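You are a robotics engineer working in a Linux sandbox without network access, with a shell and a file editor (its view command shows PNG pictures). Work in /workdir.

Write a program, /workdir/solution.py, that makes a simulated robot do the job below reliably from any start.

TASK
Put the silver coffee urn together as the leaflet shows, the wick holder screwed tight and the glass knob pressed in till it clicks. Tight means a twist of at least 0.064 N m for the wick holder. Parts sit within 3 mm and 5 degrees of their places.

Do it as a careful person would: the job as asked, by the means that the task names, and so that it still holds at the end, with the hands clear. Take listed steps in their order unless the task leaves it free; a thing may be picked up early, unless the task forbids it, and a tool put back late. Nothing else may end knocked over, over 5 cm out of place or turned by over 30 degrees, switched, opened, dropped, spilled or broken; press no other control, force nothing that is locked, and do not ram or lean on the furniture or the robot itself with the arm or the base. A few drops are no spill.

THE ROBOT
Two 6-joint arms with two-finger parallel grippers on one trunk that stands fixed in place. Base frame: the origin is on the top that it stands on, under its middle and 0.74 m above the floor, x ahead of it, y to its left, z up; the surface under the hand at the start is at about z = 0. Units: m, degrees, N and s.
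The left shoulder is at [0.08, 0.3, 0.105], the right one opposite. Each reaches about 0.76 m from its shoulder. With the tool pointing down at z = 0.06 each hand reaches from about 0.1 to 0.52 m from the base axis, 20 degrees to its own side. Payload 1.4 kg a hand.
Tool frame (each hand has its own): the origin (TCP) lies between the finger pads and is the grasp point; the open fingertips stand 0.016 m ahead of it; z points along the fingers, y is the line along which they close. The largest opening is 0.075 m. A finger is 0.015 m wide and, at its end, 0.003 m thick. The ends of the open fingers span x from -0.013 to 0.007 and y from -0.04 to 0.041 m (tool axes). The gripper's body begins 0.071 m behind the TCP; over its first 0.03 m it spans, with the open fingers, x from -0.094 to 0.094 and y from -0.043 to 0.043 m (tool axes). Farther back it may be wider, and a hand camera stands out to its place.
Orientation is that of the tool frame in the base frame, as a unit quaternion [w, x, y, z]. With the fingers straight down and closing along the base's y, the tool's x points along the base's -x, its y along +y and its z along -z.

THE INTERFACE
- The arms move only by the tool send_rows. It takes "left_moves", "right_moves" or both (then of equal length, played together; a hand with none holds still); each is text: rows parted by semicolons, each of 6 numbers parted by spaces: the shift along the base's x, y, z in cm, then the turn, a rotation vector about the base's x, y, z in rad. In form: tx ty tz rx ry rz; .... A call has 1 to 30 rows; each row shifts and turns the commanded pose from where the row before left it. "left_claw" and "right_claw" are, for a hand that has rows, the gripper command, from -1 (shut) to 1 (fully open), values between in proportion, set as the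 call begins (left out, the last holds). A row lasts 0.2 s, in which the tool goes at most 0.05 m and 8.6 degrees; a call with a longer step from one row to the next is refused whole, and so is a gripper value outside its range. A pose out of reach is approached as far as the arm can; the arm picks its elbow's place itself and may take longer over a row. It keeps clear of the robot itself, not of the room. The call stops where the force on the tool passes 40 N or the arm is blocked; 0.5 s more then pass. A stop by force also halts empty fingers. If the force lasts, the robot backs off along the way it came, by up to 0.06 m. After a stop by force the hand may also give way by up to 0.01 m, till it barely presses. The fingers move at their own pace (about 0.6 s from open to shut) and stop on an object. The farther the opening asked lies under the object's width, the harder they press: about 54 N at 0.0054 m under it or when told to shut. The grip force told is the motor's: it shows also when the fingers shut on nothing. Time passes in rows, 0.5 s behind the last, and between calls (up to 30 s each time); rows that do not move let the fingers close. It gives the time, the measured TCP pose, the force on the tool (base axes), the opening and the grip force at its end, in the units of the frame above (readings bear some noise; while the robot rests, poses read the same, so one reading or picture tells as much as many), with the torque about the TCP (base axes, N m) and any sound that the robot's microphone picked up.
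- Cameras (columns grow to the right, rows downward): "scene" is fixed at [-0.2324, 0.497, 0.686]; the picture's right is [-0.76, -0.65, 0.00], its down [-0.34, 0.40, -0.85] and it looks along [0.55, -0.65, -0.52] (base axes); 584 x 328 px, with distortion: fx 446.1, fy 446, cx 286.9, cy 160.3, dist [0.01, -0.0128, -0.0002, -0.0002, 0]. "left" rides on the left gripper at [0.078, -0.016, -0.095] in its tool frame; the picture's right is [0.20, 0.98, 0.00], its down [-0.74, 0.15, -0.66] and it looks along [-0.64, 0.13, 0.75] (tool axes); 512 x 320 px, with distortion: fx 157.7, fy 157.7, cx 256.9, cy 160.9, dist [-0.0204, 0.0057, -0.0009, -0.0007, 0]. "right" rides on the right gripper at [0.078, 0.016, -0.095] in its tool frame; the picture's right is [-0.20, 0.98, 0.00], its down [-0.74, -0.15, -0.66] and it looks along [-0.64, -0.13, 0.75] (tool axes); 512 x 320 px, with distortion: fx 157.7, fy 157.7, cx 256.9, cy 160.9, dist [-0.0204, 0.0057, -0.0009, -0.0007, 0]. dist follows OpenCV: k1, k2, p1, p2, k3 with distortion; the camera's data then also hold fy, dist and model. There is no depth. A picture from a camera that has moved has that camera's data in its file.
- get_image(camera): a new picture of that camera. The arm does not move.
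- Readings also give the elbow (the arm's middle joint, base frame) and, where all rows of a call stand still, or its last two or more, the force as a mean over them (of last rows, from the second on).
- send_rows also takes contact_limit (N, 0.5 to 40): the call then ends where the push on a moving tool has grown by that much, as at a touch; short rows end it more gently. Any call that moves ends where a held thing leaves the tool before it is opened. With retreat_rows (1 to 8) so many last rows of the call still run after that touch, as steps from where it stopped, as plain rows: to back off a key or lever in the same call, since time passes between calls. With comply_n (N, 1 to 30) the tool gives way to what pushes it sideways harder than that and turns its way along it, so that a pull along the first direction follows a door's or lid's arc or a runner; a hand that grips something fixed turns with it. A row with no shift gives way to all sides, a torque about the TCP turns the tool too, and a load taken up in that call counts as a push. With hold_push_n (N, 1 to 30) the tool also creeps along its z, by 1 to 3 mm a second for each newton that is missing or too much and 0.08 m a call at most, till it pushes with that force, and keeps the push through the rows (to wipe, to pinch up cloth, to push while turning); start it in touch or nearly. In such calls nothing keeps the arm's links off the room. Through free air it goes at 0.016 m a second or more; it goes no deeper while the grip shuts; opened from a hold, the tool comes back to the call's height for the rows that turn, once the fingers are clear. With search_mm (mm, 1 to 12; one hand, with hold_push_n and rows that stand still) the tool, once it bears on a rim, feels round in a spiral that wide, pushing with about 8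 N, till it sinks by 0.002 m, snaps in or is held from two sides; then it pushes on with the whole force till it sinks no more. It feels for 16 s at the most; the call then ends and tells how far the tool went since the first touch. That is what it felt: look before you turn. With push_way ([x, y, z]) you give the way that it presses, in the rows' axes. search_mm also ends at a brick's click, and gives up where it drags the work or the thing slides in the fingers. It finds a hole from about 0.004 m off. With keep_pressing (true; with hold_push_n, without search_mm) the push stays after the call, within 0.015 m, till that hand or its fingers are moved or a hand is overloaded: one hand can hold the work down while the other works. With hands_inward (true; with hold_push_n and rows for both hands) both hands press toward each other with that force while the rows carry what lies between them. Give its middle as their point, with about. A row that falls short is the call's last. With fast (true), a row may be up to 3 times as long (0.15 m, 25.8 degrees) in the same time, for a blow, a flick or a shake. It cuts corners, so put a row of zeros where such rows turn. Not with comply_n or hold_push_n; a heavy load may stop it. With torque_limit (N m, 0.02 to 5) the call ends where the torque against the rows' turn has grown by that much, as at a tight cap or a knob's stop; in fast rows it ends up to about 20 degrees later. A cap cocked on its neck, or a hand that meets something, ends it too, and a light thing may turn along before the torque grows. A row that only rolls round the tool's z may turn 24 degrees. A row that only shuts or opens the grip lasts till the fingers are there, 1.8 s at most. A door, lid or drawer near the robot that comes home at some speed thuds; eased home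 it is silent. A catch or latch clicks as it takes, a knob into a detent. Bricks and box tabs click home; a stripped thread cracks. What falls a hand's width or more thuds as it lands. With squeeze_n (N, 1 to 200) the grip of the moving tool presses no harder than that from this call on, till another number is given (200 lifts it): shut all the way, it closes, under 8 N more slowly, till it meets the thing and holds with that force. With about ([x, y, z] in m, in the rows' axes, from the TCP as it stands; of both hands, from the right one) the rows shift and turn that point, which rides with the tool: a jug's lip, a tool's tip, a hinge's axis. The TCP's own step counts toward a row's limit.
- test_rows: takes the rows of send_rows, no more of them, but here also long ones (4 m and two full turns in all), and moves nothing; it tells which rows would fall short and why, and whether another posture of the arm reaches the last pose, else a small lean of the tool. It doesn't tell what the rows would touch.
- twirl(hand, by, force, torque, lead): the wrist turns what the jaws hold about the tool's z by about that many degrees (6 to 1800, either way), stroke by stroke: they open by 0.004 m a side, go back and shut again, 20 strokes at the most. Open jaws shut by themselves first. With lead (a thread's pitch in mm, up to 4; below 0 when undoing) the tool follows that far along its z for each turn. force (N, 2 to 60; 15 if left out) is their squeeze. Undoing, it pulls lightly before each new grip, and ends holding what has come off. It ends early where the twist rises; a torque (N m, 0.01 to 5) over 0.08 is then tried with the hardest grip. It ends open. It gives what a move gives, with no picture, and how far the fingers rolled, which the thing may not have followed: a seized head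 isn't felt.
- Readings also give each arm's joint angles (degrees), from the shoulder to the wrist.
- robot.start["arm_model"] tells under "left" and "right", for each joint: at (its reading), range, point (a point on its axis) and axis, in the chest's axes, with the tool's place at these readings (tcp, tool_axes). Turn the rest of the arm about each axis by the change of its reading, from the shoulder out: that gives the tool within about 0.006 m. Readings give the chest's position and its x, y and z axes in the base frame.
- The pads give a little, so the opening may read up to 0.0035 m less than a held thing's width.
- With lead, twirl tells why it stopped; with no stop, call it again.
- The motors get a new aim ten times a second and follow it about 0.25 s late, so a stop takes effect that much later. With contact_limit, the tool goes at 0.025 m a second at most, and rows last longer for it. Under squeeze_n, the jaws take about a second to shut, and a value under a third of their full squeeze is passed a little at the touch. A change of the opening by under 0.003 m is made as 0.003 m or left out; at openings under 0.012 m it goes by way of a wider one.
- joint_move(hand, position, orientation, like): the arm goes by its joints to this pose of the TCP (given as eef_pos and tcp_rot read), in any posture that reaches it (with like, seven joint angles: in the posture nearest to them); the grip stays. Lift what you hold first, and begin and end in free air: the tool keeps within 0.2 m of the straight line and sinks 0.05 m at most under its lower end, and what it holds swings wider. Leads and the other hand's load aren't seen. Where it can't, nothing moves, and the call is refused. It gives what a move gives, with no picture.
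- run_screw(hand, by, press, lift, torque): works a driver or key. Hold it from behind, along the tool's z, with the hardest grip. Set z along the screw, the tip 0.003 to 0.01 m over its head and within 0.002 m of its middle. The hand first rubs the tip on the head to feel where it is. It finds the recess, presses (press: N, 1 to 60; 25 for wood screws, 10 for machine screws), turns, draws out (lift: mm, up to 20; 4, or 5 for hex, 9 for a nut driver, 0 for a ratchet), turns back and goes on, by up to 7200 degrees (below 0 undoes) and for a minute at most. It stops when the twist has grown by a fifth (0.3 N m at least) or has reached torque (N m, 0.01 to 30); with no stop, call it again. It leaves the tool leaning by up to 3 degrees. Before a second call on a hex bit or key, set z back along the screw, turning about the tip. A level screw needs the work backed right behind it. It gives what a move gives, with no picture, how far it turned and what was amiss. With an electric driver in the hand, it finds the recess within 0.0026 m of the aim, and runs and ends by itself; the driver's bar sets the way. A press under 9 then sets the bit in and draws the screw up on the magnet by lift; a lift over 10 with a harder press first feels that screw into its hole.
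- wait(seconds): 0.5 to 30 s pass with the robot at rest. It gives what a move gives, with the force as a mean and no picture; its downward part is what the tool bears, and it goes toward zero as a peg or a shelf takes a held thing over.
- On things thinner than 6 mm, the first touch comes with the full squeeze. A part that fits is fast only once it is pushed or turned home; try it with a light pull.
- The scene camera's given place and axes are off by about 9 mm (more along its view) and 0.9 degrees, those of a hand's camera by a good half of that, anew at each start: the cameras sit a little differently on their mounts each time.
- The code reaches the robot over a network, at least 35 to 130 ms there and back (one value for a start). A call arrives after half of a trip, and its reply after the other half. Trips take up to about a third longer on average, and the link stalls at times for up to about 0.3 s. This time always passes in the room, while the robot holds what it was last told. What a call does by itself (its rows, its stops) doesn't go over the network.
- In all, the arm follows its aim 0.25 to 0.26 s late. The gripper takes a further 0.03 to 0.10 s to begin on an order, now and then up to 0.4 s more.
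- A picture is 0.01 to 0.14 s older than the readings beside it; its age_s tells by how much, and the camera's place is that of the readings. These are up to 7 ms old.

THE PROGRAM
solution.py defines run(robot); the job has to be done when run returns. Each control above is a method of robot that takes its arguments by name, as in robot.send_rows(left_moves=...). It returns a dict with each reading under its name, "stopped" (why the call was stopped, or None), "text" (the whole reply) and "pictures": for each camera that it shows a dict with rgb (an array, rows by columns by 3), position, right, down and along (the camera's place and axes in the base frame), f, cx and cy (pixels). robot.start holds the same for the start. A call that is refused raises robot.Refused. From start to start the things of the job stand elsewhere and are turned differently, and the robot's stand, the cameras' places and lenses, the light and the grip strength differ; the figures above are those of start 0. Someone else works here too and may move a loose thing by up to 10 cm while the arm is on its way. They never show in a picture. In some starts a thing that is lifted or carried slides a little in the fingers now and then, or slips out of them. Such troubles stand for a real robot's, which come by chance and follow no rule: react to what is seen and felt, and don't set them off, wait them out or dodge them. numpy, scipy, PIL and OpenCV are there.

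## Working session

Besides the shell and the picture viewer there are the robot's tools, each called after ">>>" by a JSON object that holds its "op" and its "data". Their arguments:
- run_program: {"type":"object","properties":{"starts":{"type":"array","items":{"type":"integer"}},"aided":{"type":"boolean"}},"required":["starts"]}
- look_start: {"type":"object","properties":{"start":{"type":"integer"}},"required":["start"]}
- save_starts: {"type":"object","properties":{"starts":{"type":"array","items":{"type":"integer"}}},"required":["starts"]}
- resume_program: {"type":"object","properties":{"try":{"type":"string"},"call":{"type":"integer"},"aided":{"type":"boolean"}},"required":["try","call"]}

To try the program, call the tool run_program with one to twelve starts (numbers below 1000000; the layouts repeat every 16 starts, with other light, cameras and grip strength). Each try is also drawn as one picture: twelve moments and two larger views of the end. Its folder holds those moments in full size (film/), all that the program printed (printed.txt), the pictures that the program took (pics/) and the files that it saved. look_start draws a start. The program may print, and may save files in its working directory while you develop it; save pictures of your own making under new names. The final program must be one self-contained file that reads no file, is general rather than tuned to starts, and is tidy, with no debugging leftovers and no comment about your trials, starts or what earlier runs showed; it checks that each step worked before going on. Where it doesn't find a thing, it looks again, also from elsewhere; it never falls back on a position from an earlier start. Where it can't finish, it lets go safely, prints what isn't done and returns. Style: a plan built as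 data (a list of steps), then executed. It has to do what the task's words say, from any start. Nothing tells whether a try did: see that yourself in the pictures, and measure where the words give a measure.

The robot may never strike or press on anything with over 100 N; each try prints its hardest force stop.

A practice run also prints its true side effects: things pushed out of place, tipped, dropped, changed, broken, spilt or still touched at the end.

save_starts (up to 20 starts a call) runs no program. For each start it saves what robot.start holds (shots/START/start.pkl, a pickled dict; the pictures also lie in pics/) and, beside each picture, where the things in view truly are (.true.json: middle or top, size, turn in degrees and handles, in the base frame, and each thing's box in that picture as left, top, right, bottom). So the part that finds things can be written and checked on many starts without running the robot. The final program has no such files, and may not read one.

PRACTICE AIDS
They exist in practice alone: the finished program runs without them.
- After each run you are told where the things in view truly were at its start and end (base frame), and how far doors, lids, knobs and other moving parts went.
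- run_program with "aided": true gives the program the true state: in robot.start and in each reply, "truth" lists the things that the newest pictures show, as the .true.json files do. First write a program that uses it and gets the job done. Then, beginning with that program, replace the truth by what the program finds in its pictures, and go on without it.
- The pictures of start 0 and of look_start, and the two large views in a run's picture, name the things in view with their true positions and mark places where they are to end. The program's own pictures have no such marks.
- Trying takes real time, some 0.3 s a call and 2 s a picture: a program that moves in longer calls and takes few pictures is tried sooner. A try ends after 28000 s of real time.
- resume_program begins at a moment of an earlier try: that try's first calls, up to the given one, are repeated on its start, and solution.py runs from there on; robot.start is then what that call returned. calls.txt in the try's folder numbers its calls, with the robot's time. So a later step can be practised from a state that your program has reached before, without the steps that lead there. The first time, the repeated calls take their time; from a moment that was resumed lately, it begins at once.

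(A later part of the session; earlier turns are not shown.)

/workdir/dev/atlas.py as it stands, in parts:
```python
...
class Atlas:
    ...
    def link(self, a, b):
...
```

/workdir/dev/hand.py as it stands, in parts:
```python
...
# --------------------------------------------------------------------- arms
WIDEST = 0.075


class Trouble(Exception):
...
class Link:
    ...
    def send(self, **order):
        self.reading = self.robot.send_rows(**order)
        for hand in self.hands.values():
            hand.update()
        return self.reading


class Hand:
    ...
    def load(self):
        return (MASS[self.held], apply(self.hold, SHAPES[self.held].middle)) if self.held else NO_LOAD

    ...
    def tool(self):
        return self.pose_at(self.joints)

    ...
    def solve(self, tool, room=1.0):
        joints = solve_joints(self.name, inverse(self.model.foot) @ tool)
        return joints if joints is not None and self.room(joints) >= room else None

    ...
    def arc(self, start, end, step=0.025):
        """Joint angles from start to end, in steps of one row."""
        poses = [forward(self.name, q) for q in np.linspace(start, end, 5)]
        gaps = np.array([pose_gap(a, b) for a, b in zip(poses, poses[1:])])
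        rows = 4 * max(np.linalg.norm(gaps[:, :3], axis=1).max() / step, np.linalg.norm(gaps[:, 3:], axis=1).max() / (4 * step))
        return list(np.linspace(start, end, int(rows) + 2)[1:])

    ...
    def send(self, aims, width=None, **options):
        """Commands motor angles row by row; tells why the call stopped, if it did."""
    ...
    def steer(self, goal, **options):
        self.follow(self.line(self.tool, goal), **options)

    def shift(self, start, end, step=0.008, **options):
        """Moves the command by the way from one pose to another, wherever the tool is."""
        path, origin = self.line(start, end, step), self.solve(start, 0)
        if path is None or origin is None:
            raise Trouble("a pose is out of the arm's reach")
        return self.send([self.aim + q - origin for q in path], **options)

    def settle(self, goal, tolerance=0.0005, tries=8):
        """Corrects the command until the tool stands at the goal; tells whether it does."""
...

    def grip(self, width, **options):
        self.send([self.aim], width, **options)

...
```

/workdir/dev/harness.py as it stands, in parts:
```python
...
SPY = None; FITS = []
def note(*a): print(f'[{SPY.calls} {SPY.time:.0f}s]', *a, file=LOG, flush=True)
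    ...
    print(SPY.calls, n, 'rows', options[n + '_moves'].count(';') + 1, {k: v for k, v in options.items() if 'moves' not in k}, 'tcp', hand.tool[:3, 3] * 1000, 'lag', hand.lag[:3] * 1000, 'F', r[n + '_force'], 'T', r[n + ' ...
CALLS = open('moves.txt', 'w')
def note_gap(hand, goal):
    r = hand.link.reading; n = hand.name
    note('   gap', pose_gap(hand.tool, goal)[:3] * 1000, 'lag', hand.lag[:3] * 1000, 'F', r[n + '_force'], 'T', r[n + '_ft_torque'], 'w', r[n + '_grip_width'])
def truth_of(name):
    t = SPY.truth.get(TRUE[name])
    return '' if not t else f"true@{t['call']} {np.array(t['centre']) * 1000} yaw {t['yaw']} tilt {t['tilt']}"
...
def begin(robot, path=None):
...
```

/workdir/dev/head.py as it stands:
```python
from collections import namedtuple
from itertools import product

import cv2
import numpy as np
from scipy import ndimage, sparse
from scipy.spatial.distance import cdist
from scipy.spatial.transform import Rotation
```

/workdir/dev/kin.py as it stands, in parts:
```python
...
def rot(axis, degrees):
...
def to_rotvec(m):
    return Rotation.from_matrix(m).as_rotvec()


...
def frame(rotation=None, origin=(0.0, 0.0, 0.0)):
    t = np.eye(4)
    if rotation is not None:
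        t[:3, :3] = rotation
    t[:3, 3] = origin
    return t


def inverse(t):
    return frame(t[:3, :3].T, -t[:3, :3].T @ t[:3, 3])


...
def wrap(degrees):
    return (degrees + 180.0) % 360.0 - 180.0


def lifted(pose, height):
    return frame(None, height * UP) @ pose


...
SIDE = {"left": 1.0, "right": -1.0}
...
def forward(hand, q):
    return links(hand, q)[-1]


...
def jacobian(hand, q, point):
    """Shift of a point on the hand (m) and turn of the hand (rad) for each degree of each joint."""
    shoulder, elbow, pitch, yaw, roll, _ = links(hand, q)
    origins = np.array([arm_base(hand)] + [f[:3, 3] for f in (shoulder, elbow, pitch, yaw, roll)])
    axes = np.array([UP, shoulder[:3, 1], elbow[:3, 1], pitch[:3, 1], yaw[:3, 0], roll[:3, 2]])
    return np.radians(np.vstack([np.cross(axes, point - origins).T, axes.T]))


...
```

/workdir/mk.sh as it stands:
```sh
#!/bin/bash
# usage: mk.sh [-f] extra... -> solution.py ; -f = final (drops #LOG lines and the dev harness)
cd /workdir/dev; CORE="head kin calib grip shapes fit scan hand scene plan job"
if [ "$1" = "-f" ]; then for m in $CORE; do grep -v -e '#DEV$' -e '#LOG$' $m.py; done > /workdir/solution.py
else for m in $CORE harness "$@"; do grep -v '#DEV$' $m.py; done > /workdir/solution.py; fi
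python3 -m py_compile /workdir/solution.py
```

>>> {"op": "resume_program", "data": {"try": "runs/011_start3", "call": 225, "aided": true}}

```text
start 3: the program ran to its end; ended at 347 s after 86 calls; force stops 0; side effects: urn wick is still touched; picture: runs/012_start3/film.png
truly, at the start (base frame, m): urn plinth middle [0.262, 0.094, 0.007], turned -22.0 degrees; spirit burner middle [0.229, 0.235, 0.023], turned -18.0 degrees; urn stand middle [0.208, 0.345, 0.039], turned 100.0 degrees; urn pot middle [0.36, 0.336, 0.052], turned -180.0 degrees; pump stem middle [0.37, -0.23, 0.053], turned -90.0 degrees; coffee basket middle [0.249, -0.1, 0.024], turned -81.0 degrees; spreader plate middle [0.253, -0.199, 0.015], turned 14.0 degrees; urn lid middle [0.355, -0.085, 0.025], turned -90.0 degrees; wick holder middle [0.321, 0.216, 0.019], turned -166.0 degrees; glass knob middle [0.328, -0.161, 0.022], turned 34.0 degrees; pot board middle [0.305, 0.315, 0.004], turned -90.0 degrees; folded t-shirt middle [0.565, -0.36, 0.031], turned 91.0 degrees; folded t-shirt middle [0.555, -0.364, 0.01], turned 89.0 degrees; basket board middle [0.305, -0.145, 0.004], turned -90.0 degrees; sailboat t-shirt middle [0.296, -0.497, 0.032], its own corners (two of the hem, then the upper outer ends) [[0.3, -0.576, 0.001], [0.292, -0.504, 0.001], [0.394, -0.448, 0.001], [0.219, -0.552, 0.001]], the middle of its top edge [0.318, -0.413, 0.005], 21% lying open; napkin holder middle [0.558, 0.47, 0.011], turned -90.0 degrees
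truly, at the end (base frame, m): urn plinth middle [0.262, 0.094, 0.007], turned -22.0 degrees; spirit burner middle [0.261, 0.093, 0.023], turned -166.0 degrees; urn stand middle [0.208, 0.345, 0.039], turned 100.0 degrees; urn pot middle [0.36, 0.336, 0.052], turned -180.0 degrees; pump stem middle [0.37, -0.23, 0.053], turned -90.0 degrees; coffee basket middle [0.249, -0.1, 0.024], turned -81.0 degrees; spreader plate middle [0.253, -0.199, 0.015], turned 14.0 degrees; urn lid middle [0.355, -0.085, 0.025], turned -90.0 degrees; wick holder middle [0.261, 0.093, 0.04], turned 17.0 degrees; glass knob middle [0.328, -0.161, 0.022], turned 34.0 degrees; sailboat t-shirt middle [0.296, -0.497, 0.032], its own corners (two of the hem, then the upper outer ends) [[0.3, -0.576, 0.001], [0.292, -0.504, 0.001], [0.394, -0.448, 0.001], [0.219, -0.552, 0.001]], the middle of its top edge [0.318, -0.413, 0.005], 21% lying open; pot board middle [0.305, 0.315, 0.004], turned -90.0 degrees; basket board middle [0.305, -0.145, 0.004], turned -90.0 degrees; urn leaflet middle [0.561, 0.082, 0.133], turned -83.0 degrees; folded t-shirt middle [0.565, -0.36, 0.031], turned 91.0 degrees; folded t-shirt middle [0.555, -0.364, 0.01], turned 89.0 degrees
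```

```bash
cd /workdir && sed 's/true@[0-9]*//g' runs/012_start3/log.txt | cut -c1-150 | grep -v '^\S* \S* -\?[0-9]*$' | grep -v regrip
```

```text
[226 258s]    gap [ 0.2  0.9 -0. ] lag [-2.   0.1  4. ] F [1.5, -0.7, 3.9] T [0.2, 0.01, 0.09] w 0.025
[227 258s]         [261.  93.  41.] yaw -161.0 tilt 0  [261.  93.  23.] yaw -18.0 tilt 0  [262.  94.   7.] yaw -22.0 tilt 0
[228 260s]    gap [ 0.9  0.9 -0.3] lag [-0.9  0.2  4.3] F [2.9, -1.8, 5.9] T [-0.01, 0.07, 0.13] w 0.025
[229 260s]         [262.  93.  40.] yaw 159.0 tilt 0  [262.  94.  23.] yaw -29.0 tilt 0  [262.  94.   7.] yaw -22.0 tilt 0
[230 262s]    gap [ 0.9  0.9 -0.7] lag [-0.6  0.3  4. ] F [1.1, -1.3, 4.0] T [-0.09, -0.03, 0.08] w 0.025
[231 262s]         [262.  93.  40.] yaw 120.0 tilt 0  [262.  93.  23.] yaw -63.0 tilt 0  [262.  94.   7.] yaw -22.0 tilt 0
[238 271s]    gap [-0.6  0.4 -1.6] lag [-0.5 -1.2  3.6] F [2.6, -2.0, 5.6] T [0.27, 0.01, -0.02] w 0.0242
[238 271s] CHECKPOINT x
[239 273s]    gap [ 0.8  0.9 -1.6] lag [-0.  -1.1  4. ] F [-4.4, 2.9, 0.9] T [-0.04, -0.04, 0.14] w 0.0242
[240 273s]         [262.  93.  40.] yaw 81.0 tilt 0  [262.  94.  23.] yaw -102.0 tilt 0  [262.  94.   7.] yaw -22.0 tilt 0
[241 274s]    gap [ 0.5  0.9 -1.8] lag [ 0.3 -1.1  4.3] F [3.5, -2.2, 6.1] T [0.0, 0.17, 0.14] w 0.0242
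[242 274s]         [262.  93.  40.] yaw 42.0 tilt 0  [262.  93.  23.] yaw -141.0 tilt 0  [262.  94.   7.] yaw -22.0 tilt 0
[243 276s]    gap [ 0.8  1.1 -2.1] lag [ 0.6 -1.2  4.3] F [1.2, -3.1, 4.3] T [0.08, 0.01, 0.13] w 0.0244
[244 276s]         [262.  93.  40.] yaw 2.0 tilt 0  [262.  93.  23.] yaw 179.0 tilt 0  [262.  94.   7.] yaw -22.0 tilt 0
[257 291s]    gap [-0.1 -0.  -2.7] lag [-1.1 -0.6  3.4] F [1.1, -0.3, 5.0] T [0.01, -0.05, 0.03] w 0.025
[257 291s] CHECKPOINT x
[258 293s]    gap [ 0.9  0.8 -2.7] lag [-0.8 -0.   3.9] F [1.4, -0.8, 2.3] T [0.05, 0.06, 0.15] w 0.025
[259 293s]         [262.  94.  40.] yaw -37.0 tilt 0  [262.  94.  23.] yaw 140.0 tilt 0  [262.  94.   7.] yaw -22.0 tilt 0
[260 294s]    gap [ 1.   0.9 -2.9] lag [-0.4  0.3  4.2] F [-0.4, 1.2, 3.4] T [0.02, 0.01, 0.14] w 0.025
[261 294s]         [262.  93.  40.] yaw -77.0 tilt 0  [262.  93.  23.] yaw 100.0 tilt 0  [262.  94.   7.] yaw -22.0 tilt 0
[262 296s]    gap [ 1.3  1.  -3.1] lag [0.1 0.5 3.9] F [2.7, -4.7, 5.1] T [0.09, 0.1, 0.12] w 0.0251
[263 296s]         [262.  93.  40.] yaw -117.0 tilt 0  [262.  93.  23.] yaw 60.0 tilt 0  [262.  94.   7.] yaw -22.0 tilt 0
[275 310s]    gap [ 0.4  0.4 -4. ] lag [-0.4  0.1  4.3] F [1.1, -0.3, 5.2] T [0.02, -0.01, 0.03] w 0.0248
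[275 310s] CHECKPOINT x
[276 312s]    gap [ 0.7  0.5 -3.9] lag [-0.2  0.4  5.1] F [2.1, -1.7, 5.2] T [-0.05, 0.09, 0.19] w 0.0248
[277 312s]         [262.  93.  41.] yaw -154.0 tilt 1  [262.  94.  23.] yaw 23.0 tilt 0  [262.  94.   7.] yaw -22.0 tilt 0
[278 313s]    gap [ 0.5 -0.3 -4. ] lag [-0.1 -0.   5.4] F [3.0, -3.3, 6.8] T [-0.1, 0.15, 0.17] w 0.0248
[279 313s]         [262.  93.  41.] yaw 168.0 tilt 1  [262.  93.  23.] yaw -15.0 tilt 1  [262.  94.   7.] yaw -22.0 tilt 0
[280 315s]    gap [ 0.4 -0.2 -3.9] lag [-0.1  0.   5.6] F [-1.2, 0.8, 4.3] T [-0.04, 0.01, 0.12] w 0.0248
[281 315s]         [261.  93.  40.] yaw 130.0 tilt 0  [262.  93.  23.] yaw -53.0 tilt 0  [262.  94.   7.] yaw -22.0 tilt 0
[294 329s]    gap [ 0.5  0.2 -3.7] lag [1.1 0.2 4.6] F [3.6, -2.6, 6.8] T [0.04, 0.05, 0.04] w 0.0247
[294 329s] CHECKPOINT x
[295 331s]    gap [ 1.1 -0.2 -3.7] lag [ 1.2 -0.2  4.8] F [-3.7, 3.8, 0.9] T [-0.07, 0.02, 0.11] w 0.0248
[296 331s]         [262.  93.  40.] yaw 94.0 tilt 0  [262.  94.  23.] yaw -89.0 tilt 0  [262.  94.   7.] yaw -22.0 tilt 0
[297 333s]    gap [ 1.  -0.2 -3.9] lag [ 1.4 -0.3  4.8] F [4.9, -3.2, 5.6] T [0.04, 0.12, 0.13] w 0.025
[298 333s]         [262.  94.  40.] yaw 54.0 tilt 0  [262.  94.  23.] yaw -129.0 tilt 0  [262.  94.   7.] yaw -22.0 tilt 0
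[299 334s]    gap [ 0.6 -0.5 -3.8] lag [ 1.2 -0.6  4.9] F [1.0, -1.7, 4.9] T [-0.03, -0.02, 0.17] w 0.025
[300 334s]         [262.  93.  41.] yaw 13.0 tilt 1  [262.  93.  23.] yaw -169.0 tilt 1  [262.  94.   7.] yaw -22.0 tilt 0
[311 347s]    gap [ 0.   0.1 -4.1] lag [-0.1  0.1  3.9] F [3.3, -3.7, 5.7] T [0.05, -0.05, 0.02] w 0.025
[311 347s] CHECKPOINT x
```

```bash
cd /workdir && python3 - <<'E'
s=open('dev/harness.py').read()
s=s.replace("CALLS = open(","    with open('calls.pkl', 'ab') as f: pickle.dump(dict(call=SPY.calls, hand=n, aim=hand.aim, motors=hand.motors, wrench=np.r_[r[n + '_force'], r[n + '_ft_torque']], stopped=r['stopped'], held=hand.held), f)\nCALLS = open(")
open('dev/harness.py','w').write(s)
E
cat > dev/x3.py <<'E'
def peek(hand, names):
    r = SPY.get_image(camera='scene'); note('      ', *[truth_of(n) for n in names])
def run(robot):
    job, ex = begin(robot, '/workdir/runs/012_start3/ck_238.pkl')
    hand = job.hands[0]; axis = frame(None, (hand.tool @ hand.hold)[:3, 3])
    def about(T, a, dz=0): return lifted(axis @ frame(rot('z', a)) @ inverse(axis) @ T, dz)
    T0 = about(hand.tool, -60)
    def turn(a, b, dz=0, step=5, **kw):
        A = np.linspace(a, b, int(abs(b - a) / step) + 1); q0 = hand.solve(about(T0, a))
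        return hand.send([hand.aim + hand.solve(about(T0, x, dz * k / (len(A) - 1))) - q0 for k, x in list(enumerate(A))[1:]], **kw)
    peek(hand, ['wick holder', 'burner', 'plinth']); note(SPY.truth['wick holder'])
    a = 60
    for k in range(5):
        hand.shift(about(T0, a), about(T0, a, -0.003), 0.001); note_gap(hand, about(T0, a))
        turn(a, a - 20, step=2, torque_limit=0.1); a = -60 + 60 + wrap(np.degrees(to_rotvec(hand.tool[:3, :3] @ T0[:3, :3].T)[2])); note('a', a)
        note_gap(hand, about(T0, a)); peek(hand, ['wick holder', 'burner', 'plinth'])
    note(hand.link.reading['text'])
    hand.send([hand.motors]); hand.grip(0.036); hand.steer(lifted(hand.tool, 0.05))
    rng = np.random.default_rng(0)
    for k in range(25): hand.send([hand.aim + rng.normal(0, 1, 6) * (0.5, 0.3, 0.3, 0.7, 1, 2)])
E
./mk.sh x3; cat > kfit.py <<'E'
import sys,pickle; sys.path.insert(0,'dev')
from kin import *
np.set_printoptions(precision=3,suppress=True,linewidth=200)
def loadall(p):
    L=[]
    with open(p,'rb') as f:
        while True:
            try: L.append(pickle.load(f))
            except EOFError: return L
if __name__=='__main__':
  for run in sys.argv[1:]:
    L=[l for l in loadall(run+'/calls.pkl') if not l['stopped']]
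    for h in SIDE:
        S=[l for l in L if l['hand']==h]
        if len(S)<10: continue
        D=np.array([l['motors']-l['aim'] for l in S]); T=np.array([np.degrees(jacobian(h,l['motors'],forward(h,l['motors'])[:3,3])).T@l['wrench'] for l in S])
        for j in range(6):
            k,c=np.polyfit(D[:,j],T[:,j],1); print(run,h,j+1,'K Nm/deg %.3f c %.3f'%(k,c),'res %.3f'%np.std(T[:,j]-k*D[:,j]-c),'sd lag %.2f'%D[:,j].std())
E
```

```text
(no output)
```

>>> {"op": "resume_program", "data": {"try": "runs/012_start3", "call": 238, "aided": true}}

```text
start 3: the program ran to its end; ended at 325 s after 44 calls; force stops 0; side effects: none; picture: runs/013_start3/film.png
truly, at the start (base frame, m): urn plinth middle [0.262, 0.094, 0.007], turned -22.0 degrees; spirit burner middle [0.229, 0.235, 0.023], turned -18.0 degrees; urn stand middle [0.208, 0.345, 0.039], turned 100.0 degrees; urn pot middle [0.36, 0.336, 0.052], turned -180.0 degrees; pump stem middle [0.37, -0.23, 0.053], turned -90.0 degrees; coffee basket middle [0.249, -0.1, 0.024], turned -81.0 degrees; spreader plate middle [0.253, -0.199, 0.015], turned 14.0 degrees; urn lid middle [0.355, -0.085, 0.025], turned -90.0 degrees; wick holder middle [0.321, 0.216, 0.019], turned -166.0 degrees; glass knob middle [0.328, -0.161, 0.022], turned 34.0 degrees; pot board middle [0.305, 0.315, 0.004], turned -90.0 degrees; folded t-shirt middle [0.565, -0.36, 0.031], turned 91.0 degrees; folded t-shirt middle [0.555, -0.364, 0.01], turned 89.0 degrees; basket board middle [0.305, -0.145, 0.004], turned -90.0 degrees; sailboat t-shirt middle [0.296, -0.497, 0.032], its own corners (two of the hem, then the upper outer ends) [[0.3, -0.576, 0.001], [0.292, -0.504, 0.001], [0.394, -0.448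, 0.001], [0.219, -0.552, 0.001]], the middle of its top edge [0.318, -0.413, 0.005], 21% lying open; napkin holder middle [0.558, 0.47, 0.011], turned -90.0 degrees
truly, at the end (base frame, m): urn plinth middle [0.262, 0.094, 0.007], turned -22.0 degrees; spirit burner middle [0.262, 0.093, 0.023], turned -159.0 degrees; urn stand middle [0.208, 0.345, 0.039], turned 100.0 degrees; urn pot middle [0.36, 0.336, 0.052], turned -180.0 degrees; pump stem middle [0.37, -0.23, 0.053], turned -90.0 degrees; coffee basket middle [0.249, -0.1, 0.024], turned -81.0 degrees; spreader plate middle [0.253, -0.199, 0.015], turned 14.0 degrees; urn lid middle [0.355, -0.085, 0.025], turned -90.0 degrees; wick holder middle [0.262, 0.093, 0.04], turned 24.0 degrees; glass knob middle [0.328, -0.161, 0.022], turned 34.0 degrees; sailboat t-shirt middle [0.296, -0.497, 0.032], its own corners (two of the hem, then the upper outer ends) [[0.3, -0.576, 0.001], [0.292, -0.504, 0.001], [0.394, -0.448, 0.001], [0.219, -0.552, 0.001]], the middle of its top edge [0.318, -0.413, 0.005], 21% lying open; basket board middle [0.305, -0.145, 0.004], turned -90.0 degrees; pot board middle [0.305, 0.315, 0.004], turned -90.0 degrees; urn leaflet middle [0.561, 0.082, 0.133], turned -83.0 degrees; folded t-shirt middle [0.565, -0.36, 0.031], turned 91.0 degrees; folded t-shirt middle [0.555, -0.364, 0.01], turned 89.0 degrees
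```

```bash
cd /workdir && sed 's/true@[0-9]*//g' runs/013_start3/log.txt | cut -c1-260 | grep -v '^right_\|^chest'; python3 kfit.py runs/013_start3
```

```text
[239 271s]         [262.  94.  40.] yaw 120.0 tilt 0  [262.  94.  23.] yaw -63.0 tilt 0  [262.  94.   7.] yaw -22.0 tilt 0
[239 271s] {'name': 'wick holder', 'centre': [0.262, 0.094, 0.04], 'size': [0.026, 0.026, 0.022], 'yaw': 120.0, 'tilt': 0, 'foot_top_z': [0.029, 0.051], 'call': 239}
[240 273s]    gap [ 0.   0.3 -0.2] lag [-0.5 -0.9  6.5] F [-3.3, 2.2, 3.8] T [0.22, -0.02, -0.03] w 0.0242
[241 277s] a 41.170658150559774
[241 277s]    gap [ 0.   1.  -0.1] lag [-1.5 -0.7  6.6] F [-1.6, 1.8, 5.1] T [0.16, 0.03, 0.16] w 0.0242
[242 277s]         [261.  94.  40.] yaw 101.0 tilt 0  [261.  94.  23.] yaw -82.0 tilt 0  [262.  94.   7.] yaw -22.0 tilt 0
[243 278s]    gap [-0.1  0.7 -0.2] lag [-1.6 -1.1  9.5] F [-1.1, 1.6, 5.8] T [0.04, -0.01, 0.08] w 0.0242
[244 283s] a 21.51283678539997
[244 283s]    gap [ 1.3  0.6 -0.1] lag [-0.3 -0.9  9.8] F [2.6, -1.4, 8.7] T [0.04, 0.01, 0.17] w 0.0242
[245 283s]         [262.  94.  40.] yaw 82.0 tilt 0  [262.  94.  23.] yaw -101.0 tilt 0  [262.  94.   7.] yaw -22.0 tilt 0
[246 284s]    gap [ 1.2  0.5 -0.3] lag [-0.3 -1.1 12.6] F [0.8, -0.7, 9.2] T [0.07, 0.0, 0.1] w 0.0242
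[247 288s] a 1.6418104511943454
[247 288s]    gap [ 0.9  0.2 -0.7] lag [-0.7 -0.9 12.2] F [-1.6, 4.7, 6.6] T [-0.17, 0.07, 0.12] w 0.0242
[248 288s]         [262.  94.  40.] yaw 62.0 tilt 0  [262.  94.  23.] yaw -121.0 tilt 0  [262.  94.   7.] yaw -22.0 tilt 0
[249 290s]    gap [ 0.9  0.2 -0.9] lag [-0.6 -1.  15. ] F [0.9, 0.3, 12.0] T [0.1, 0.01, 0.11] w 0.0242
[250 294s] a -17.996856603057893
[250 294s]    gap [ 1.   1.3 -1.5] lag [-0.4  0.4 14.6] F [-0.9, 1.0, 8.8] T [0.07, 0.01, 0.16] w 0.0244
[251 294s]         [262.  94.  40.] yaw 43.0 tilt 0  [262.  94.  23.] yaw -140.0 tilt 0  [262.  94.   7.] yaw -22.0 tilt 0
[252 296s]    gap [ 0.6  1.2 -1.8] lag [-0.7  0.1 17.3] F [0.8, -0.2, 12.7] T [0.12, 0.07, 0.07] w 0.0245
[253 300s] a -37.73246589530976
[253 300s]    gap [ 0.7  0.4 -1.7] lag [-0.6 -0.2 17.2] F [-0.3, -0.3, 12.6] T [-0.05, 0.02, 0.18] w 0.0245
[254 300s]         [262.  94.  40.] yaw 24.0 tilt 0  [262.  94.  23.] yaw -158.0 tilt 0  [262.  94.   7.] yaw -22.0 tilt 0
[254 300s] time_s: 300.3
left_eef_pos: [0.2556, 0.0867, 0.0466]
left_tcp_rot: [0.036, 0.702, 0.711, -0.018]
left_force: [-0.3, -0.3, 12.6]
left_ft_torque: [-0.05, 0.02, 0.18]
left_grip_width: 0.0245
left_grasp_force: 29.4
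left_joint angles: [51.9, 9.7, 0.0, 111.6, 54.4, 88.4, -37.4]
left_elbow: [0.1001, 0.2491, 0.3651]
left joints allow a turn about the tool's z of: [80.0, -170.0]
runs/013_start3 left 1 K Nm/deg 0.451 c 0.235 res 0.186 sd lag 0.22
runs/013_start3 left 2 K Nm/deg 1.359 c 0.089 res 0.528 sd lag 0.74
runs/013_start3 left 3 K Nm/deg 1.213 c -0.474 res 1.078 sd lag 0.70
runs/013_start3 left 4 K Nm/deg 0.150 c 0.117 res 0.692 sd lag 1.04
runs/013_start3 left 5 K Nm/deg 0.204 c 0.039 res 0.096 sd lag 0.29
runs/013_start3 left 6 K Nm/deg 0.131 c -0.067 res 0.078 sd lag 0.57
```

```bash
cd /workdir && python3 - <<'E'
s=open('dev/hand.py').read()
s=s.replace('''WIDEST = 0.075
''','''WIDEST = 0.075
STIFFNESS = np.array([1.4, 1.4, 1.4, 0.175, 0.175, 0.175])
''')
s=s.replace('''    def grip(self''','''    def leaning(self, joints, push):
        """By how much the motors have to be commanded on for the tool to push straight down (N)."""
        return np.degrees(jacobian(self.name, joints, forward(self.name, joints)[:3, 3])[2]) * -push / STIFFNESS

    def grip(self''')
open('dev/hand.py','w').write(s)
E
cat > dev/x3.py <<'E'
def peek(hand, names):
    r = SPY.get_image(camera='scene'); note('      ', *[truth_of(n) for n in names])
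def run(robot):
    job, ex = begin(robot, '/workdir/runs/012_start3/ck_238.pkl')
    hand = job.hands[0]; axis = frame(None, (hand.tool @ hand.hold)[:3, 3])
    def about(T, a, dz=0): return lifted(axis @ frame(rot('z', a)) @ inverse(axis) @ T, dz)
    T0 = lifted(hand.tool, 0.002)
    for N in (8, 16, 24, 32):
        hand.send([hand.motors]); hand.grip(0.036); hand.steer(T0); hand.settle(T0); hand.grip(0.0, squeeze_n=200); note('N', N)
        for limit in (0.05, 0.08, 0.11, 0.14, 0.18, 0.22, 0.27):
            T = hand.tool; m = hand.motors.copy(); q0 = hand.solve(T)
            hand.send([m + hand.leaning(m, N * k / 6) for k in range(1, 7)]); note_gap(hand, T)
            Q = [m + hand.solve(about(T, -a)) - q0 for a in np.arange(1, 13, 1.0)]
            st = hand.send([q + hand.leaning(q, N) for q in Q], torque_limit=limit); note('limit', limit, st, np.degrees(to_rotvec(hand.tool[:3, :3] @ T[:3, :3].T))); note_gap(hand, T)
            hand.send(hand.arc(hand.aim, hand.motors, 0.008))
            if not st: break
        peek(hand, ['wick holder', 'burner', 'plinth'])
E
./mk.sh x3
```

```text
(no output)
```

>>> {"op": "resume_program", "data": {"try": "runs/012_start3", "call": 238, "aided": true}}

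```text
start 3: the program ran to its end; ended at 418 s after 106 calls; force stops 0; side effects: urn wick is still touched; picture: runs/014_start3/film.png
truly, at the start (base frame, m): urn plinth middle [0.262, 0.094, 0.007], turned -22.0 degrees; spirit burner middle [0.229, 0.235, 0.023], turned -18.0 degrees; urn stand middle [0.208, 0.345, 0.039], turned 100.0 degrees; urn pot middle [0.36, 0.336, 0.052], turned -180.0 degrees; pump stem middle [0.37, -0.23, 0.053], turned -90.0 degrees; coffee basket middle [0.249, -0.1, 0.024], turned -81.0 degrees; spreader plate middle [0.253, -0.199, 0.015], turned 14.0 degrees; urn lid middle [0.355, -0.085, 0.025], turned -90.0 degrees; wick holder middle [0.321, 0.216, 0.019], turned -166.0 degrees; glass knob middle [0.328, -0.161, 0.022], turned 34.0 degrees; pot board middle [0.305, 0.315, 0.004], turned -90.0 degrees; folded t-shirt middle [0.565, -0.36, 0.031], turned 91.0 degrees; folded t-shirt middle [0.555, -0.364, 0.01], turned 89.0 degrees; basket board middle [0.305, -0.145, 0.004], turned -90.0 degrees; sailboat t-shirt middle [0.296, -0.497, 0.032], its own corners (two of the hem, then the upper outer ends) [[0.3, -0.576, 0.001], [0.292, -0.504, 0.001], [0.394, -0.448, 0.001], [0.219, -0.552, 0.001]], the middle of its top edge [0.318, -0.413, 0.005], 21% lying open; napkin holder middle [0.558, 0.47, 0.011], turned -90.0 degrees
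truly, at the end (base frame, m): urn plinth middle [0.262, 0.094, 0.007], turned -22.0 degrees; spirit burner middle [0.261, 0.094, 0.023], turned -112.0 degrees; urn stand middle [0.208, 0.345, 0.039], turned 100.0 degrees; urn pot middle [0.36, 0.336, 0.052], turned -180.0 degrees; pump stem middle [0.37, -0.23, 0.053], turned -90.0 degrees; coffee basket middle [0.249, -0.1, 0.024], turned -81.0 degrees; spreader plate middle [0.253, -0.199, 0.015], turned 14.0 degrees; urn lid middle [0.355, -0.085, 0.025], turned -90.0 degrees; wick holder middle [0.261, 0.094, 0.04], turned 71.0 degrees; glass knob middle [0.328, -0.161, 0.022], turned 34.0 degrees; sailboat t-shirt middle [0.296, -0.497, 0.032], its own corners (two of the hem, then the upper outer ends) [[0.3, -0.576, 0.001], [0.292, -0.504, 0.001], [0.394, -0.448, 0.001], [0.219, -0.552, 0.001]], the middle of its top edge [0.318, -0.413, 0.005], 21% lying open; pot board middle [0.305, 0.315, 0.004], turned -90.0 degrees; basket board middle [0.305, -0.145, 0.004], turned -90.0 degrees; urn leaflet middle [0.561, 0.082, 0.133], turned -83.0 degrees; folded t-shirt middle [0.565, -0.36, 0.031], turned 91.0 degrees; folded t-shirt middle [0.555, -0.364, 0.01], turned 89.0 degrees
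```

```bash
cd /workdir && sed 's/true@[0-9]*//g' runs/014_start3/log.txt | cut -c1-200 | grep -v '!! the call\|!! torque'
```

```text
[244 277s] N 8
[245 278s]    gap [ 0.2  0.4 -1. ] lag [ 0.5 -6.9 12.3] F [1.5, 1.6, 7.8] T [-0.23, 0.05, -0.03] w 0.0239
[246 280s]   !! stopped in row 3 (left hand): the torque grew by the amount asked; the commanded pose is now the measured one {'stopped in row 3 (left hand)': 'the torque grew by the amount asked; the
[246 280s] limit 0.05 stopped in row 3 (left hand): the torque grew by the amount asked; the commanded pose is now the measured one [-0.  -0.1 -0.4]
[246 280s]    gap [ 0.1  0.2 -0. ] lag [0. 0. 0.] F [-0.7, 0.1, 0.8] T [-0.01, 0.05, -0.02] w 0.0239
[248 282s]    gap [-0.   0.1 -0.7] lag [ 0.7 -6.9 12.5] F [1.2, -0.9, 8.9] T [0.01, 0.08, 0.02] w 0.0239
[249 284s]   !! stopped in row 4 (left hand): the torque grew by the amount asked; the commanded pose is now the measured one {'stopped in row 4 (left hand)': 'the torque grew by the amount asked; the
[249 284s] limit 0.08 stopped in row 4 (left hand): the torque grew by the amount asked; the commanded pose is now the measured one [-0.1 -0.1 -1.4]
[249 284s]    gap [-0.4  0.2 -0. ] lag [0. 0. 0.] F [0.7, -0.4, 0.0] T [0.04, 0.08, -0.03] w 0.0239
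[251 286s]    gap [ 0.4  0.  -0.8] lag [ 1.2 -6.9 12.3] F [2.6, -0.5, 11.3] T [0.12, 0.08, 0.03] w 0.0239
[252 288s]   !! stopped in row 3 (left hand): the torque grew by the amount asked; the commanded pose is now the measured one {'stopped in row 3 (left hand)': 'the torque grew by the amount asked; the
[252 288s] limit 0.11 stopped in row 3 (left hand): the torque grew by the amount asked; the commanded pose is now the measured one [ 0.  -0.  -0.4]
[252 288s]    gap [-0.5 -0.   0.1] lag [0. 0. 0.] F [0.8, 1.0, -0.3] T [-0.05, 0.03, -0.01] w 0.0239
[254 290s]    gap [ 0.4  0.3 -0.8] lag [ 1.1 -6.6 12.3] F [-1.7, 1.8, 7.7] T [-0.06, -0.07, 0.03] w 0.0239
[255 295s] limit 0.14 None [ -0.1  -0.2 -11.1]
[255 295s]    gap [ 0.7  0.9 -0.7] lag [ 0.7 -5.  12. ] F [-1.1, 0.0, 5.8] T [0.14, 0.0, 0.06] w 0.0239
[257 296s]         [261.  94.  40.] yaw 106.0 tilt 0  [261.  94.  23.] yaw -76.0 tilt 0  [262.  94.   7.] yaw -22.0 tilt 0
[262 302s] N 16
[263 303s]    gap [ 0.1  0.7 -1.6] lag [  0.7 -14.3  24.2] F [0.6, 1.1, 15.0] T [-0.25, -0.07, -0.07] w 0.0246
[264 306s]   !! stopped in row 6 (left hand): the torque grew by the amount asked; the commanded pose is now the measured one {'stopped in row 6 (left hand)': 'the torque grew by the amount asked; the
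[264 306s] limit 0.05 stopped in row 6 (left hand): the torque grew by the amount asked; the commanded pose is now the measured one [-0.4  0.2 -3. ]
[264 306s]    gap [0.6 0.4 0.2] lag [0. 0. 0.] F [1.2, 0.0, 0.3] T [-0.02, 0.01, -0.07] w 0.0246
[266 308s]    gap [ 0.3  0.9 -1.9] lag [  1.4 -13.   24.1] F [-1.6, 0.5, 16.2] T [-0.18, -0.18, 0.02] w 0.0246
[267 311s]   !! stopped in row 5 (left hand): the torque grew by the amount asked; the commanded pose is now the measured one {'stopped in row 5 (left hand)': 'the torque grew by the amount asked; the
[267 311s] limit 0.08 stopped in row 5 (left hand): the torque grew by the amount asked; the commanded pose is now the measured one [-0.3  0.  -2.6]
[267 311s]    gap [-0.5  0.  -0. ] lag [0. 0. 0.] F [0.0, -0.6, 0.2] T [-0.04, 0.11, 0.03] w 0.0246
[269 313s]    gap [-0.1  0.8 -1.7] lag [  1.  -12.9  24.2] F [-0.6, -0.6, 14.4] T [-0.14, -0.05, -0.01] w 0.0246
[270 315s]   !! stopped in row 3 (left hand): the torque grew by the amount asked; the commanded pose is now the measured one {'stopped in row 3 (left hand)': 'the torque grew by the amount asked; the
[270 315s] limit 0.11 stopped in row 3 (left hand): the torque grew by the amount asked; the commanded pose is now the measured one [-0.   0.  -0.8]
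[270 315s]    gap [-0.7  0.1  0.1] lag [0. 0. 0.] F [0.1, 0.1, -0.6] T [-0.01, 0.08, -0.04] w 0.0246
[272 317s]    gap [-0.2  0.3 -1.6] lag [  0.8 -13.2  24.2] F [0.9, -1.7, 16.1] T [-0.1, 0.04, 0.07] w 0.0246
[273 321s]   !! stopped in row 9 (left hand): the torque grew by the amount asked; the commanded pose is now the measured one {'stopped in row 9 (left hand)': 'the torque grew by the amount asked; the
[273 321s] limit 0.14 stopped in row 9 (left hand): the torque grew by the amount asked; the commanded pose is now the measured one [-0.1  0.1 -6.1]
[273 321s]    gap [0.3 0.2 0.3] lag [0. 0. 0.] F [0.2, 0.3, 0.4] T [-0.04, 0.07, 0.05] w 0.0246
[275 323s]    gap [ 0.   0.8 -1.7] lag [  0.6 -11.2  23.9] F [1.2, -0.3, 14.4] T [-0.19, -0.11, -0.02] w 0.0246
[276 327s]   !! stopped in row 8 (left hand): the torque grew by the amount asked; the commanded pose is now the measured one {'stopped in row 8 (left hand)': 'the torque grew by the amount asked; the
[276 327s] limit 0.18 stopped in row 8 (left hand): the torque grew by the amount asked; the commanded pose is now the measured one [-0.1  0.1 -4.7]
[276 327s]    gap [-0.2  0.3 -0.1] lag [0. 0. 0.] F [0.4, 0.4, 0.9] T [-0.01, 0.06, 0.02] w 0.0246
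[278 329s]    gap [ 0.7  1.2 -1.8] lag [ 1.  -9.8 23.6] F [-0.7, -0.5, 16.2] T [-0.16, -0.06, 0.01] w 0.0246
[279 335s] limit 0.22 None [  0.3  -0.5 -10.8]
[279 335s]    gap [ 1.1  1.1 -1.8] lag [ 0.9 -7.7 23.2] F [0.5, -1.2, 15.1] T [0.12, -0.01, 0.14] w 0.0244
[281 336s]         [262.  94.  40.] yaw 82.0 tilt 0  [262.  94.  23.] yaw -101.0 tilt 0  [262.  94.   7.] yaw -22.0 tilt 0
[293 348s] N 24
[294 349s]    gap [ 0.2  1.4 -2.9] lag [  2.8 -22.2  35.3] F [-3.7, 1.6, 21.2] T [-0.12, -0.12, 0.0] w 0.024
[295 350s]   !! stopped in row 3 (left hand): the torque grew by the amount asked; the commanded pose is now the measured one {'stopped in row 3 (left hand)': 'the torque grew by the amount asked; the
[295 350s] limit 0.05 stopped in row 3 (left hand): the torque grew by the amount asked; the commanded pose is now the measured one [ 0.1  0.4 -0.3]
[295 350s]    gap [-0.9  0.  -0.2] lag [0. 0. 0.] F [0.6, -0.6, 0.9] T [0.0, 0.11, 0.0] w 0.024
[297 353s]    gap [ 0.4  1.7 -2.8] lag [  3.  -20.5  35.6] F [-2.4, -0.3, 22.3] T [0.0, -0.1, 0.05] w 0.024
[298 354s]   !! stopped in row 3 (left hand): the torque grew by the amount asked; the commanded pose is now the measured one {'stopped in row 3 (left hand)': 'the torque grew by the amount asked; the
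[298 354s] limit 0.08 stopped in row 3 (left hand): the torque grew by the amount asked; the commanded pose is now the measured one [-0.   0.1 -0.4]
[298 354s]    gap [-1.   0.  -0.1] lag [0. 0. 0.] F [-0.4, 0.1, 0.9] T [-0.02, 0.07, 0.0] w 0.024
[300 357s]    gap [ 0.3  1.3 -2.6] lag [  2.9 -20.9  35.6] F [-0.9, -0.1, 22.6] T [0.06, -0.07, 0.08] w 0.024
[301 358s]   !! stopped in row 4 (left hand): the torque grew by the amount asked; the commanded pose is now the measured one {'stopped in row 4 (left hand)': 'the torque grew by the amount asked; the
[301 358s] limit 0.11 stopped in row 4 (left hand): the torque grew by the amount asked; the commanded pose is now the measured one [-0.1  0.1 -0. ]
[301 358s]    gap [-0.4 -0.3  0. ] lag [0. 0. 0.] F [0.4, 0.6, 0.4] T [-0.04, 0.06, 0.0] w 0.024
[303 361s]    gap [ 0.3  1.2 -2.4] lag [  2.8 -21.4  35.8] F [-1.9, 0.4, 23.7] T [0.04, -0.06, 0.09] w 0.024
[304 362s]   !! stopped in row 3 (left hand): the torque grew by the amount asked; the commanded pose is now the measured one {'stopped in row 3 (left hand)': 'the torque grew by the amount asked; the
[304 362s] limit 0.14 stopped in row 3 (left hand): the torque grew by the amount asked; the commanded pose is now the measured one [ 0.1  0.  -0.4]
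[304 362s]    gap [-0.6 -0.3  0.1] lag [0. 0. 0.] F [-0.2, -1.1, 1.3] T [-0.04, 0.07, -0.03] w 0.024
[306 365s]    gap [-0.1  1.1 -2.6] lag [  2.3 -21.3  35.6] F [-1.9, 1.5, 23.1] T [-0.09, -0.14, 0.09] w 0.024
[307 366s]   !! stopped in row 4 (left hand): the torque grew by the amount asked; the commanded pose is now the measured one {'stopped in row 4 (left hand)': 'the torque grew by the amount asked; the
[307 366s] limit 0.18 stopped in row 4 (left hand): the torque grew by the amount asked; the commanded pose is now the measured one [ 0.   0.2 -0.2]
[307 366s]    gap [-0.7 -0.2  0.1] lag [0. 0. 0.] F [0.8, 0.3, 0.3] T [-0.03, 0.06, -0.02] w 0.024
[309 369s]    gap [-0.3  1.8 -2.8] lag [  2.3 -20.1  35.4] F [-0.7, -1.5, 21.6] T [0.02, 0.09, -0.01] w 0.024
[310 370s]   !! stopped in row 3 (left hand): the torque grew by the amount asked; the commanded pose is now the measured one {'stopped in row 3 (left hand)': 'the torque grew by the amount asked; the
[310 370s] limit 0.22 stopped in row 3 (left hand): the torque grew by the amount asked; the commanded pose is now the measured one [ 0.  -0.1 -0.1]
[310 370s]    gap [-0.2  0.4 -0. ] lag [0. 0. 0.] F [0.8, 0.0, 1.4] T [0.0, 0.06, 0.02] w 0.024
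[312 372s]    gap [-0.6  0.7 -2.5] lag [  1.9 -21.6  35.6] F [-0.1, -0.6, 23.2] T [-0.01, 0.07, 0.06] w 0.024
[313 378s]   !! stopped in row 12 (left hand): the torque grew by the amount asked; the commanded pose is now the measured one {'stopped in row 12 (left hand)': 'the torque grew by the amount asked; t
[313 378s] limit 0.27 stopped in row 12 (left hand): the torque grew by the amount asked; the commanded pose is now the measured one [-0.  -0.  -9.2]
[313 378s]    gap [-0.4  1.1  0. ] lag [0. 0. 0.] F [0.4, 0.0, 1.9] T [0.06, 0.07, -0.02] w 0.024
[315 379s]         [261.  94.  40.] yaw 72.0 tilt 0  [261.  94.  23.] yaw -111.0 tilt 0  [262.  94.   7.] yaw -22.0 tilt 0
[322 385s] N 32
[323 387s]    gap [-1.2  3.2 -6.8] lag [  3.5 -28.4  43. ] F [-0.9, -2.7, 29.6] T [0.03, 0.06, 0.01] w 0.0242
[324 388s]   !! stopped in row 3 (left hand): the torque grew by the amount asked; the commanded pose is now the measured one {'stopped in row 3 (left hand)': 'the torque grew by the amount asked; the
[324 388s] limit 0.05 stopped in row 3 (left hand): the torque grew by the amount asked; the commanded pose is now the measured one [ 0.2  0.  -0.6]
[324 388s]    gap [ 0.1  0.3 -0.7] lag [0. 0. 0.] F [0.8, -0.1, 4.0] T [-0.03, 0.07, -0.04] w 0.0242
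[326 391s]    gap [-2.2  2.6 -6.8] lag [  2.7 -28.3  43. ] F [0.5, -1.5, 32.4] T [0.02, -0.02, -0.05] w 0.0242
[327 392s]   !! stopped in row 3 (left hand): the torque grew by the amount asked; the commanded pose is now the measured one {'stopped in row 3 (left hand)': 'the torque grew by the amount asked; the
[327 392s] limit 0.08 stopped in row 3 (left hand): the torque grew by the amount asked; the commanded pose is now the measured one [ 0.2  0.3 -0.8]
[327 392s]    gap [-0.8 -0.5 -0.1] lag [0. 0. 0.] F [1.6, -1.4, 4.0] T [0.07, -0.02, -0.08] w 0.0241
[329 395s]    gap [-1.6  3.2 -7. ] lag [  2.1 -27.2  42.9] F [-1.7, 1.1, 29.1] T [0.05, -0.06, -0.02] w 0.0241
[330 397s]   !! stopped in row 4 (left hand): the torque grew by the amount asked; the commanded pose is now the measured one {'stopped in row 4 (left hand)': 'the torque grew by the amount asked; the
[330 397s] limit 0.11 stopped in row 4 (left hand): the torque grew by the amount asked; the commanded pose is now the measured one [ 0.3 -0.3 -1.6]
[330 397s]    gap [-0.3  0.3 -0.5] lag [0. 0. 0.] F [-0.7, 1.3, 4.7] T [0.05, 0.01, -0.02] w 0.024
[332 399s]    gap [-1.9  2.8 -7. ] lag [  2.6 -26.3  42.6] F [-1.2, 0.7, 30.6] T [-0.05, -0.07, 0.01] w 0.024
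[333 401s]   !! stopped in row 4 (left hand): the torque grew by the amount asked; the commanded pose is now the measured one {'stopped in row 4 (left hand)': 'the torque grew by the amount asked; the
[333 401s] limit 0.14 stopped in row 4 (left hand): the torque grew by the amount asked; the commanded pose is now the measured one [ 0.1  0.2 -1.2]
[333 401s]    gap [-0.2  0.  -0.3] lag [0. 0. 0.] F [0.4, -0.4, 3.6] T [0.06, -0.03, -0.07] w 0.024
[335 404s]    gap [-1.7  3.  -6.8] lag [  2.  -25.7  42.7] F [1.1, -0.7, 32.4] T [-0.08, -0.06, -0.02] w 0.024
[336 405s]   !! stopped in row 3 (left hand): the torque grew by the amount asked; the commanded pose is now the measured one {'stopped in row 3 (left hand)': 'the torque grew by the amount asked; the
[336 405s] limit 0.18 stopped in row 3 (left hand): the torque grew by the amount asked; the commanded pose is now the measured one [ 0.2  0.1 -0.4]
[336 405s]    gap [-0.6  0.6  0.2] lag [0. 0. 0.] F [-0.3, 0.8, 2.6] T [0.01, -0.03, -0.02] w 0.024
[338 408s]    gap [-2.   2.7 -7. ] lag [  2.2 -25.2  42.5] F [-0.2, 0.9, 31.2] T [-0.18, -0.07, -0.05] w 0.024
[339 411s]   !! stopped in row 7 (left hand): the torque grew by the amount asked; the commanded pose is now the measured one {'stopped in row 7 (left hand)': 'the torque grew by the amount asked; the
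[339 411s] limit 0.22 stopped in row 7 (left hand): the torque grew by the amount asked; the commanded pose is now the measured one [ 0.1  0.4 -2.8]
[339 411s]    gap [-0.3  0.2 -0.4] lag [0. 0. 0.] F [0.4, 0.0, 3.0] T [-0.01, 0.0, -0.06] w 0.024
[341 413s]    gap [-1.6  2.8 -7.1] lag [  1.6 -23.4  42.3] F [-1.5, 0.5, 30.9] T [-0.06, -0.15, 0.01] w 0.0239
[342 417s]   !! stopped in row 6 (left hand): the torque grew by the amount asked; the commanded pose is now the measured one {'stopped in row 6 (left hand)': 'the torque grew by the amount asked; the
[342 417s] limit 0.27 stopped in row 6 (left hand): the torque grew by the amount asked; the commanded pose is now the measured one [ 0.4  0.2 -3. ]
[342 417s]    gap [-0.2  0.5 -0.7] lag [0. 0. 0.] F [-0.5, 0.3, 4.3] T [0.05, -0.01, -0.03] w 0.0241
[344 417s]         [261.  94.  40.] yaw 71.0 tilt 0  [261.  94.  23.] yaw -112.0 tilt 0  [262.  94.   7.] yaw -22.0 tilt 0
```

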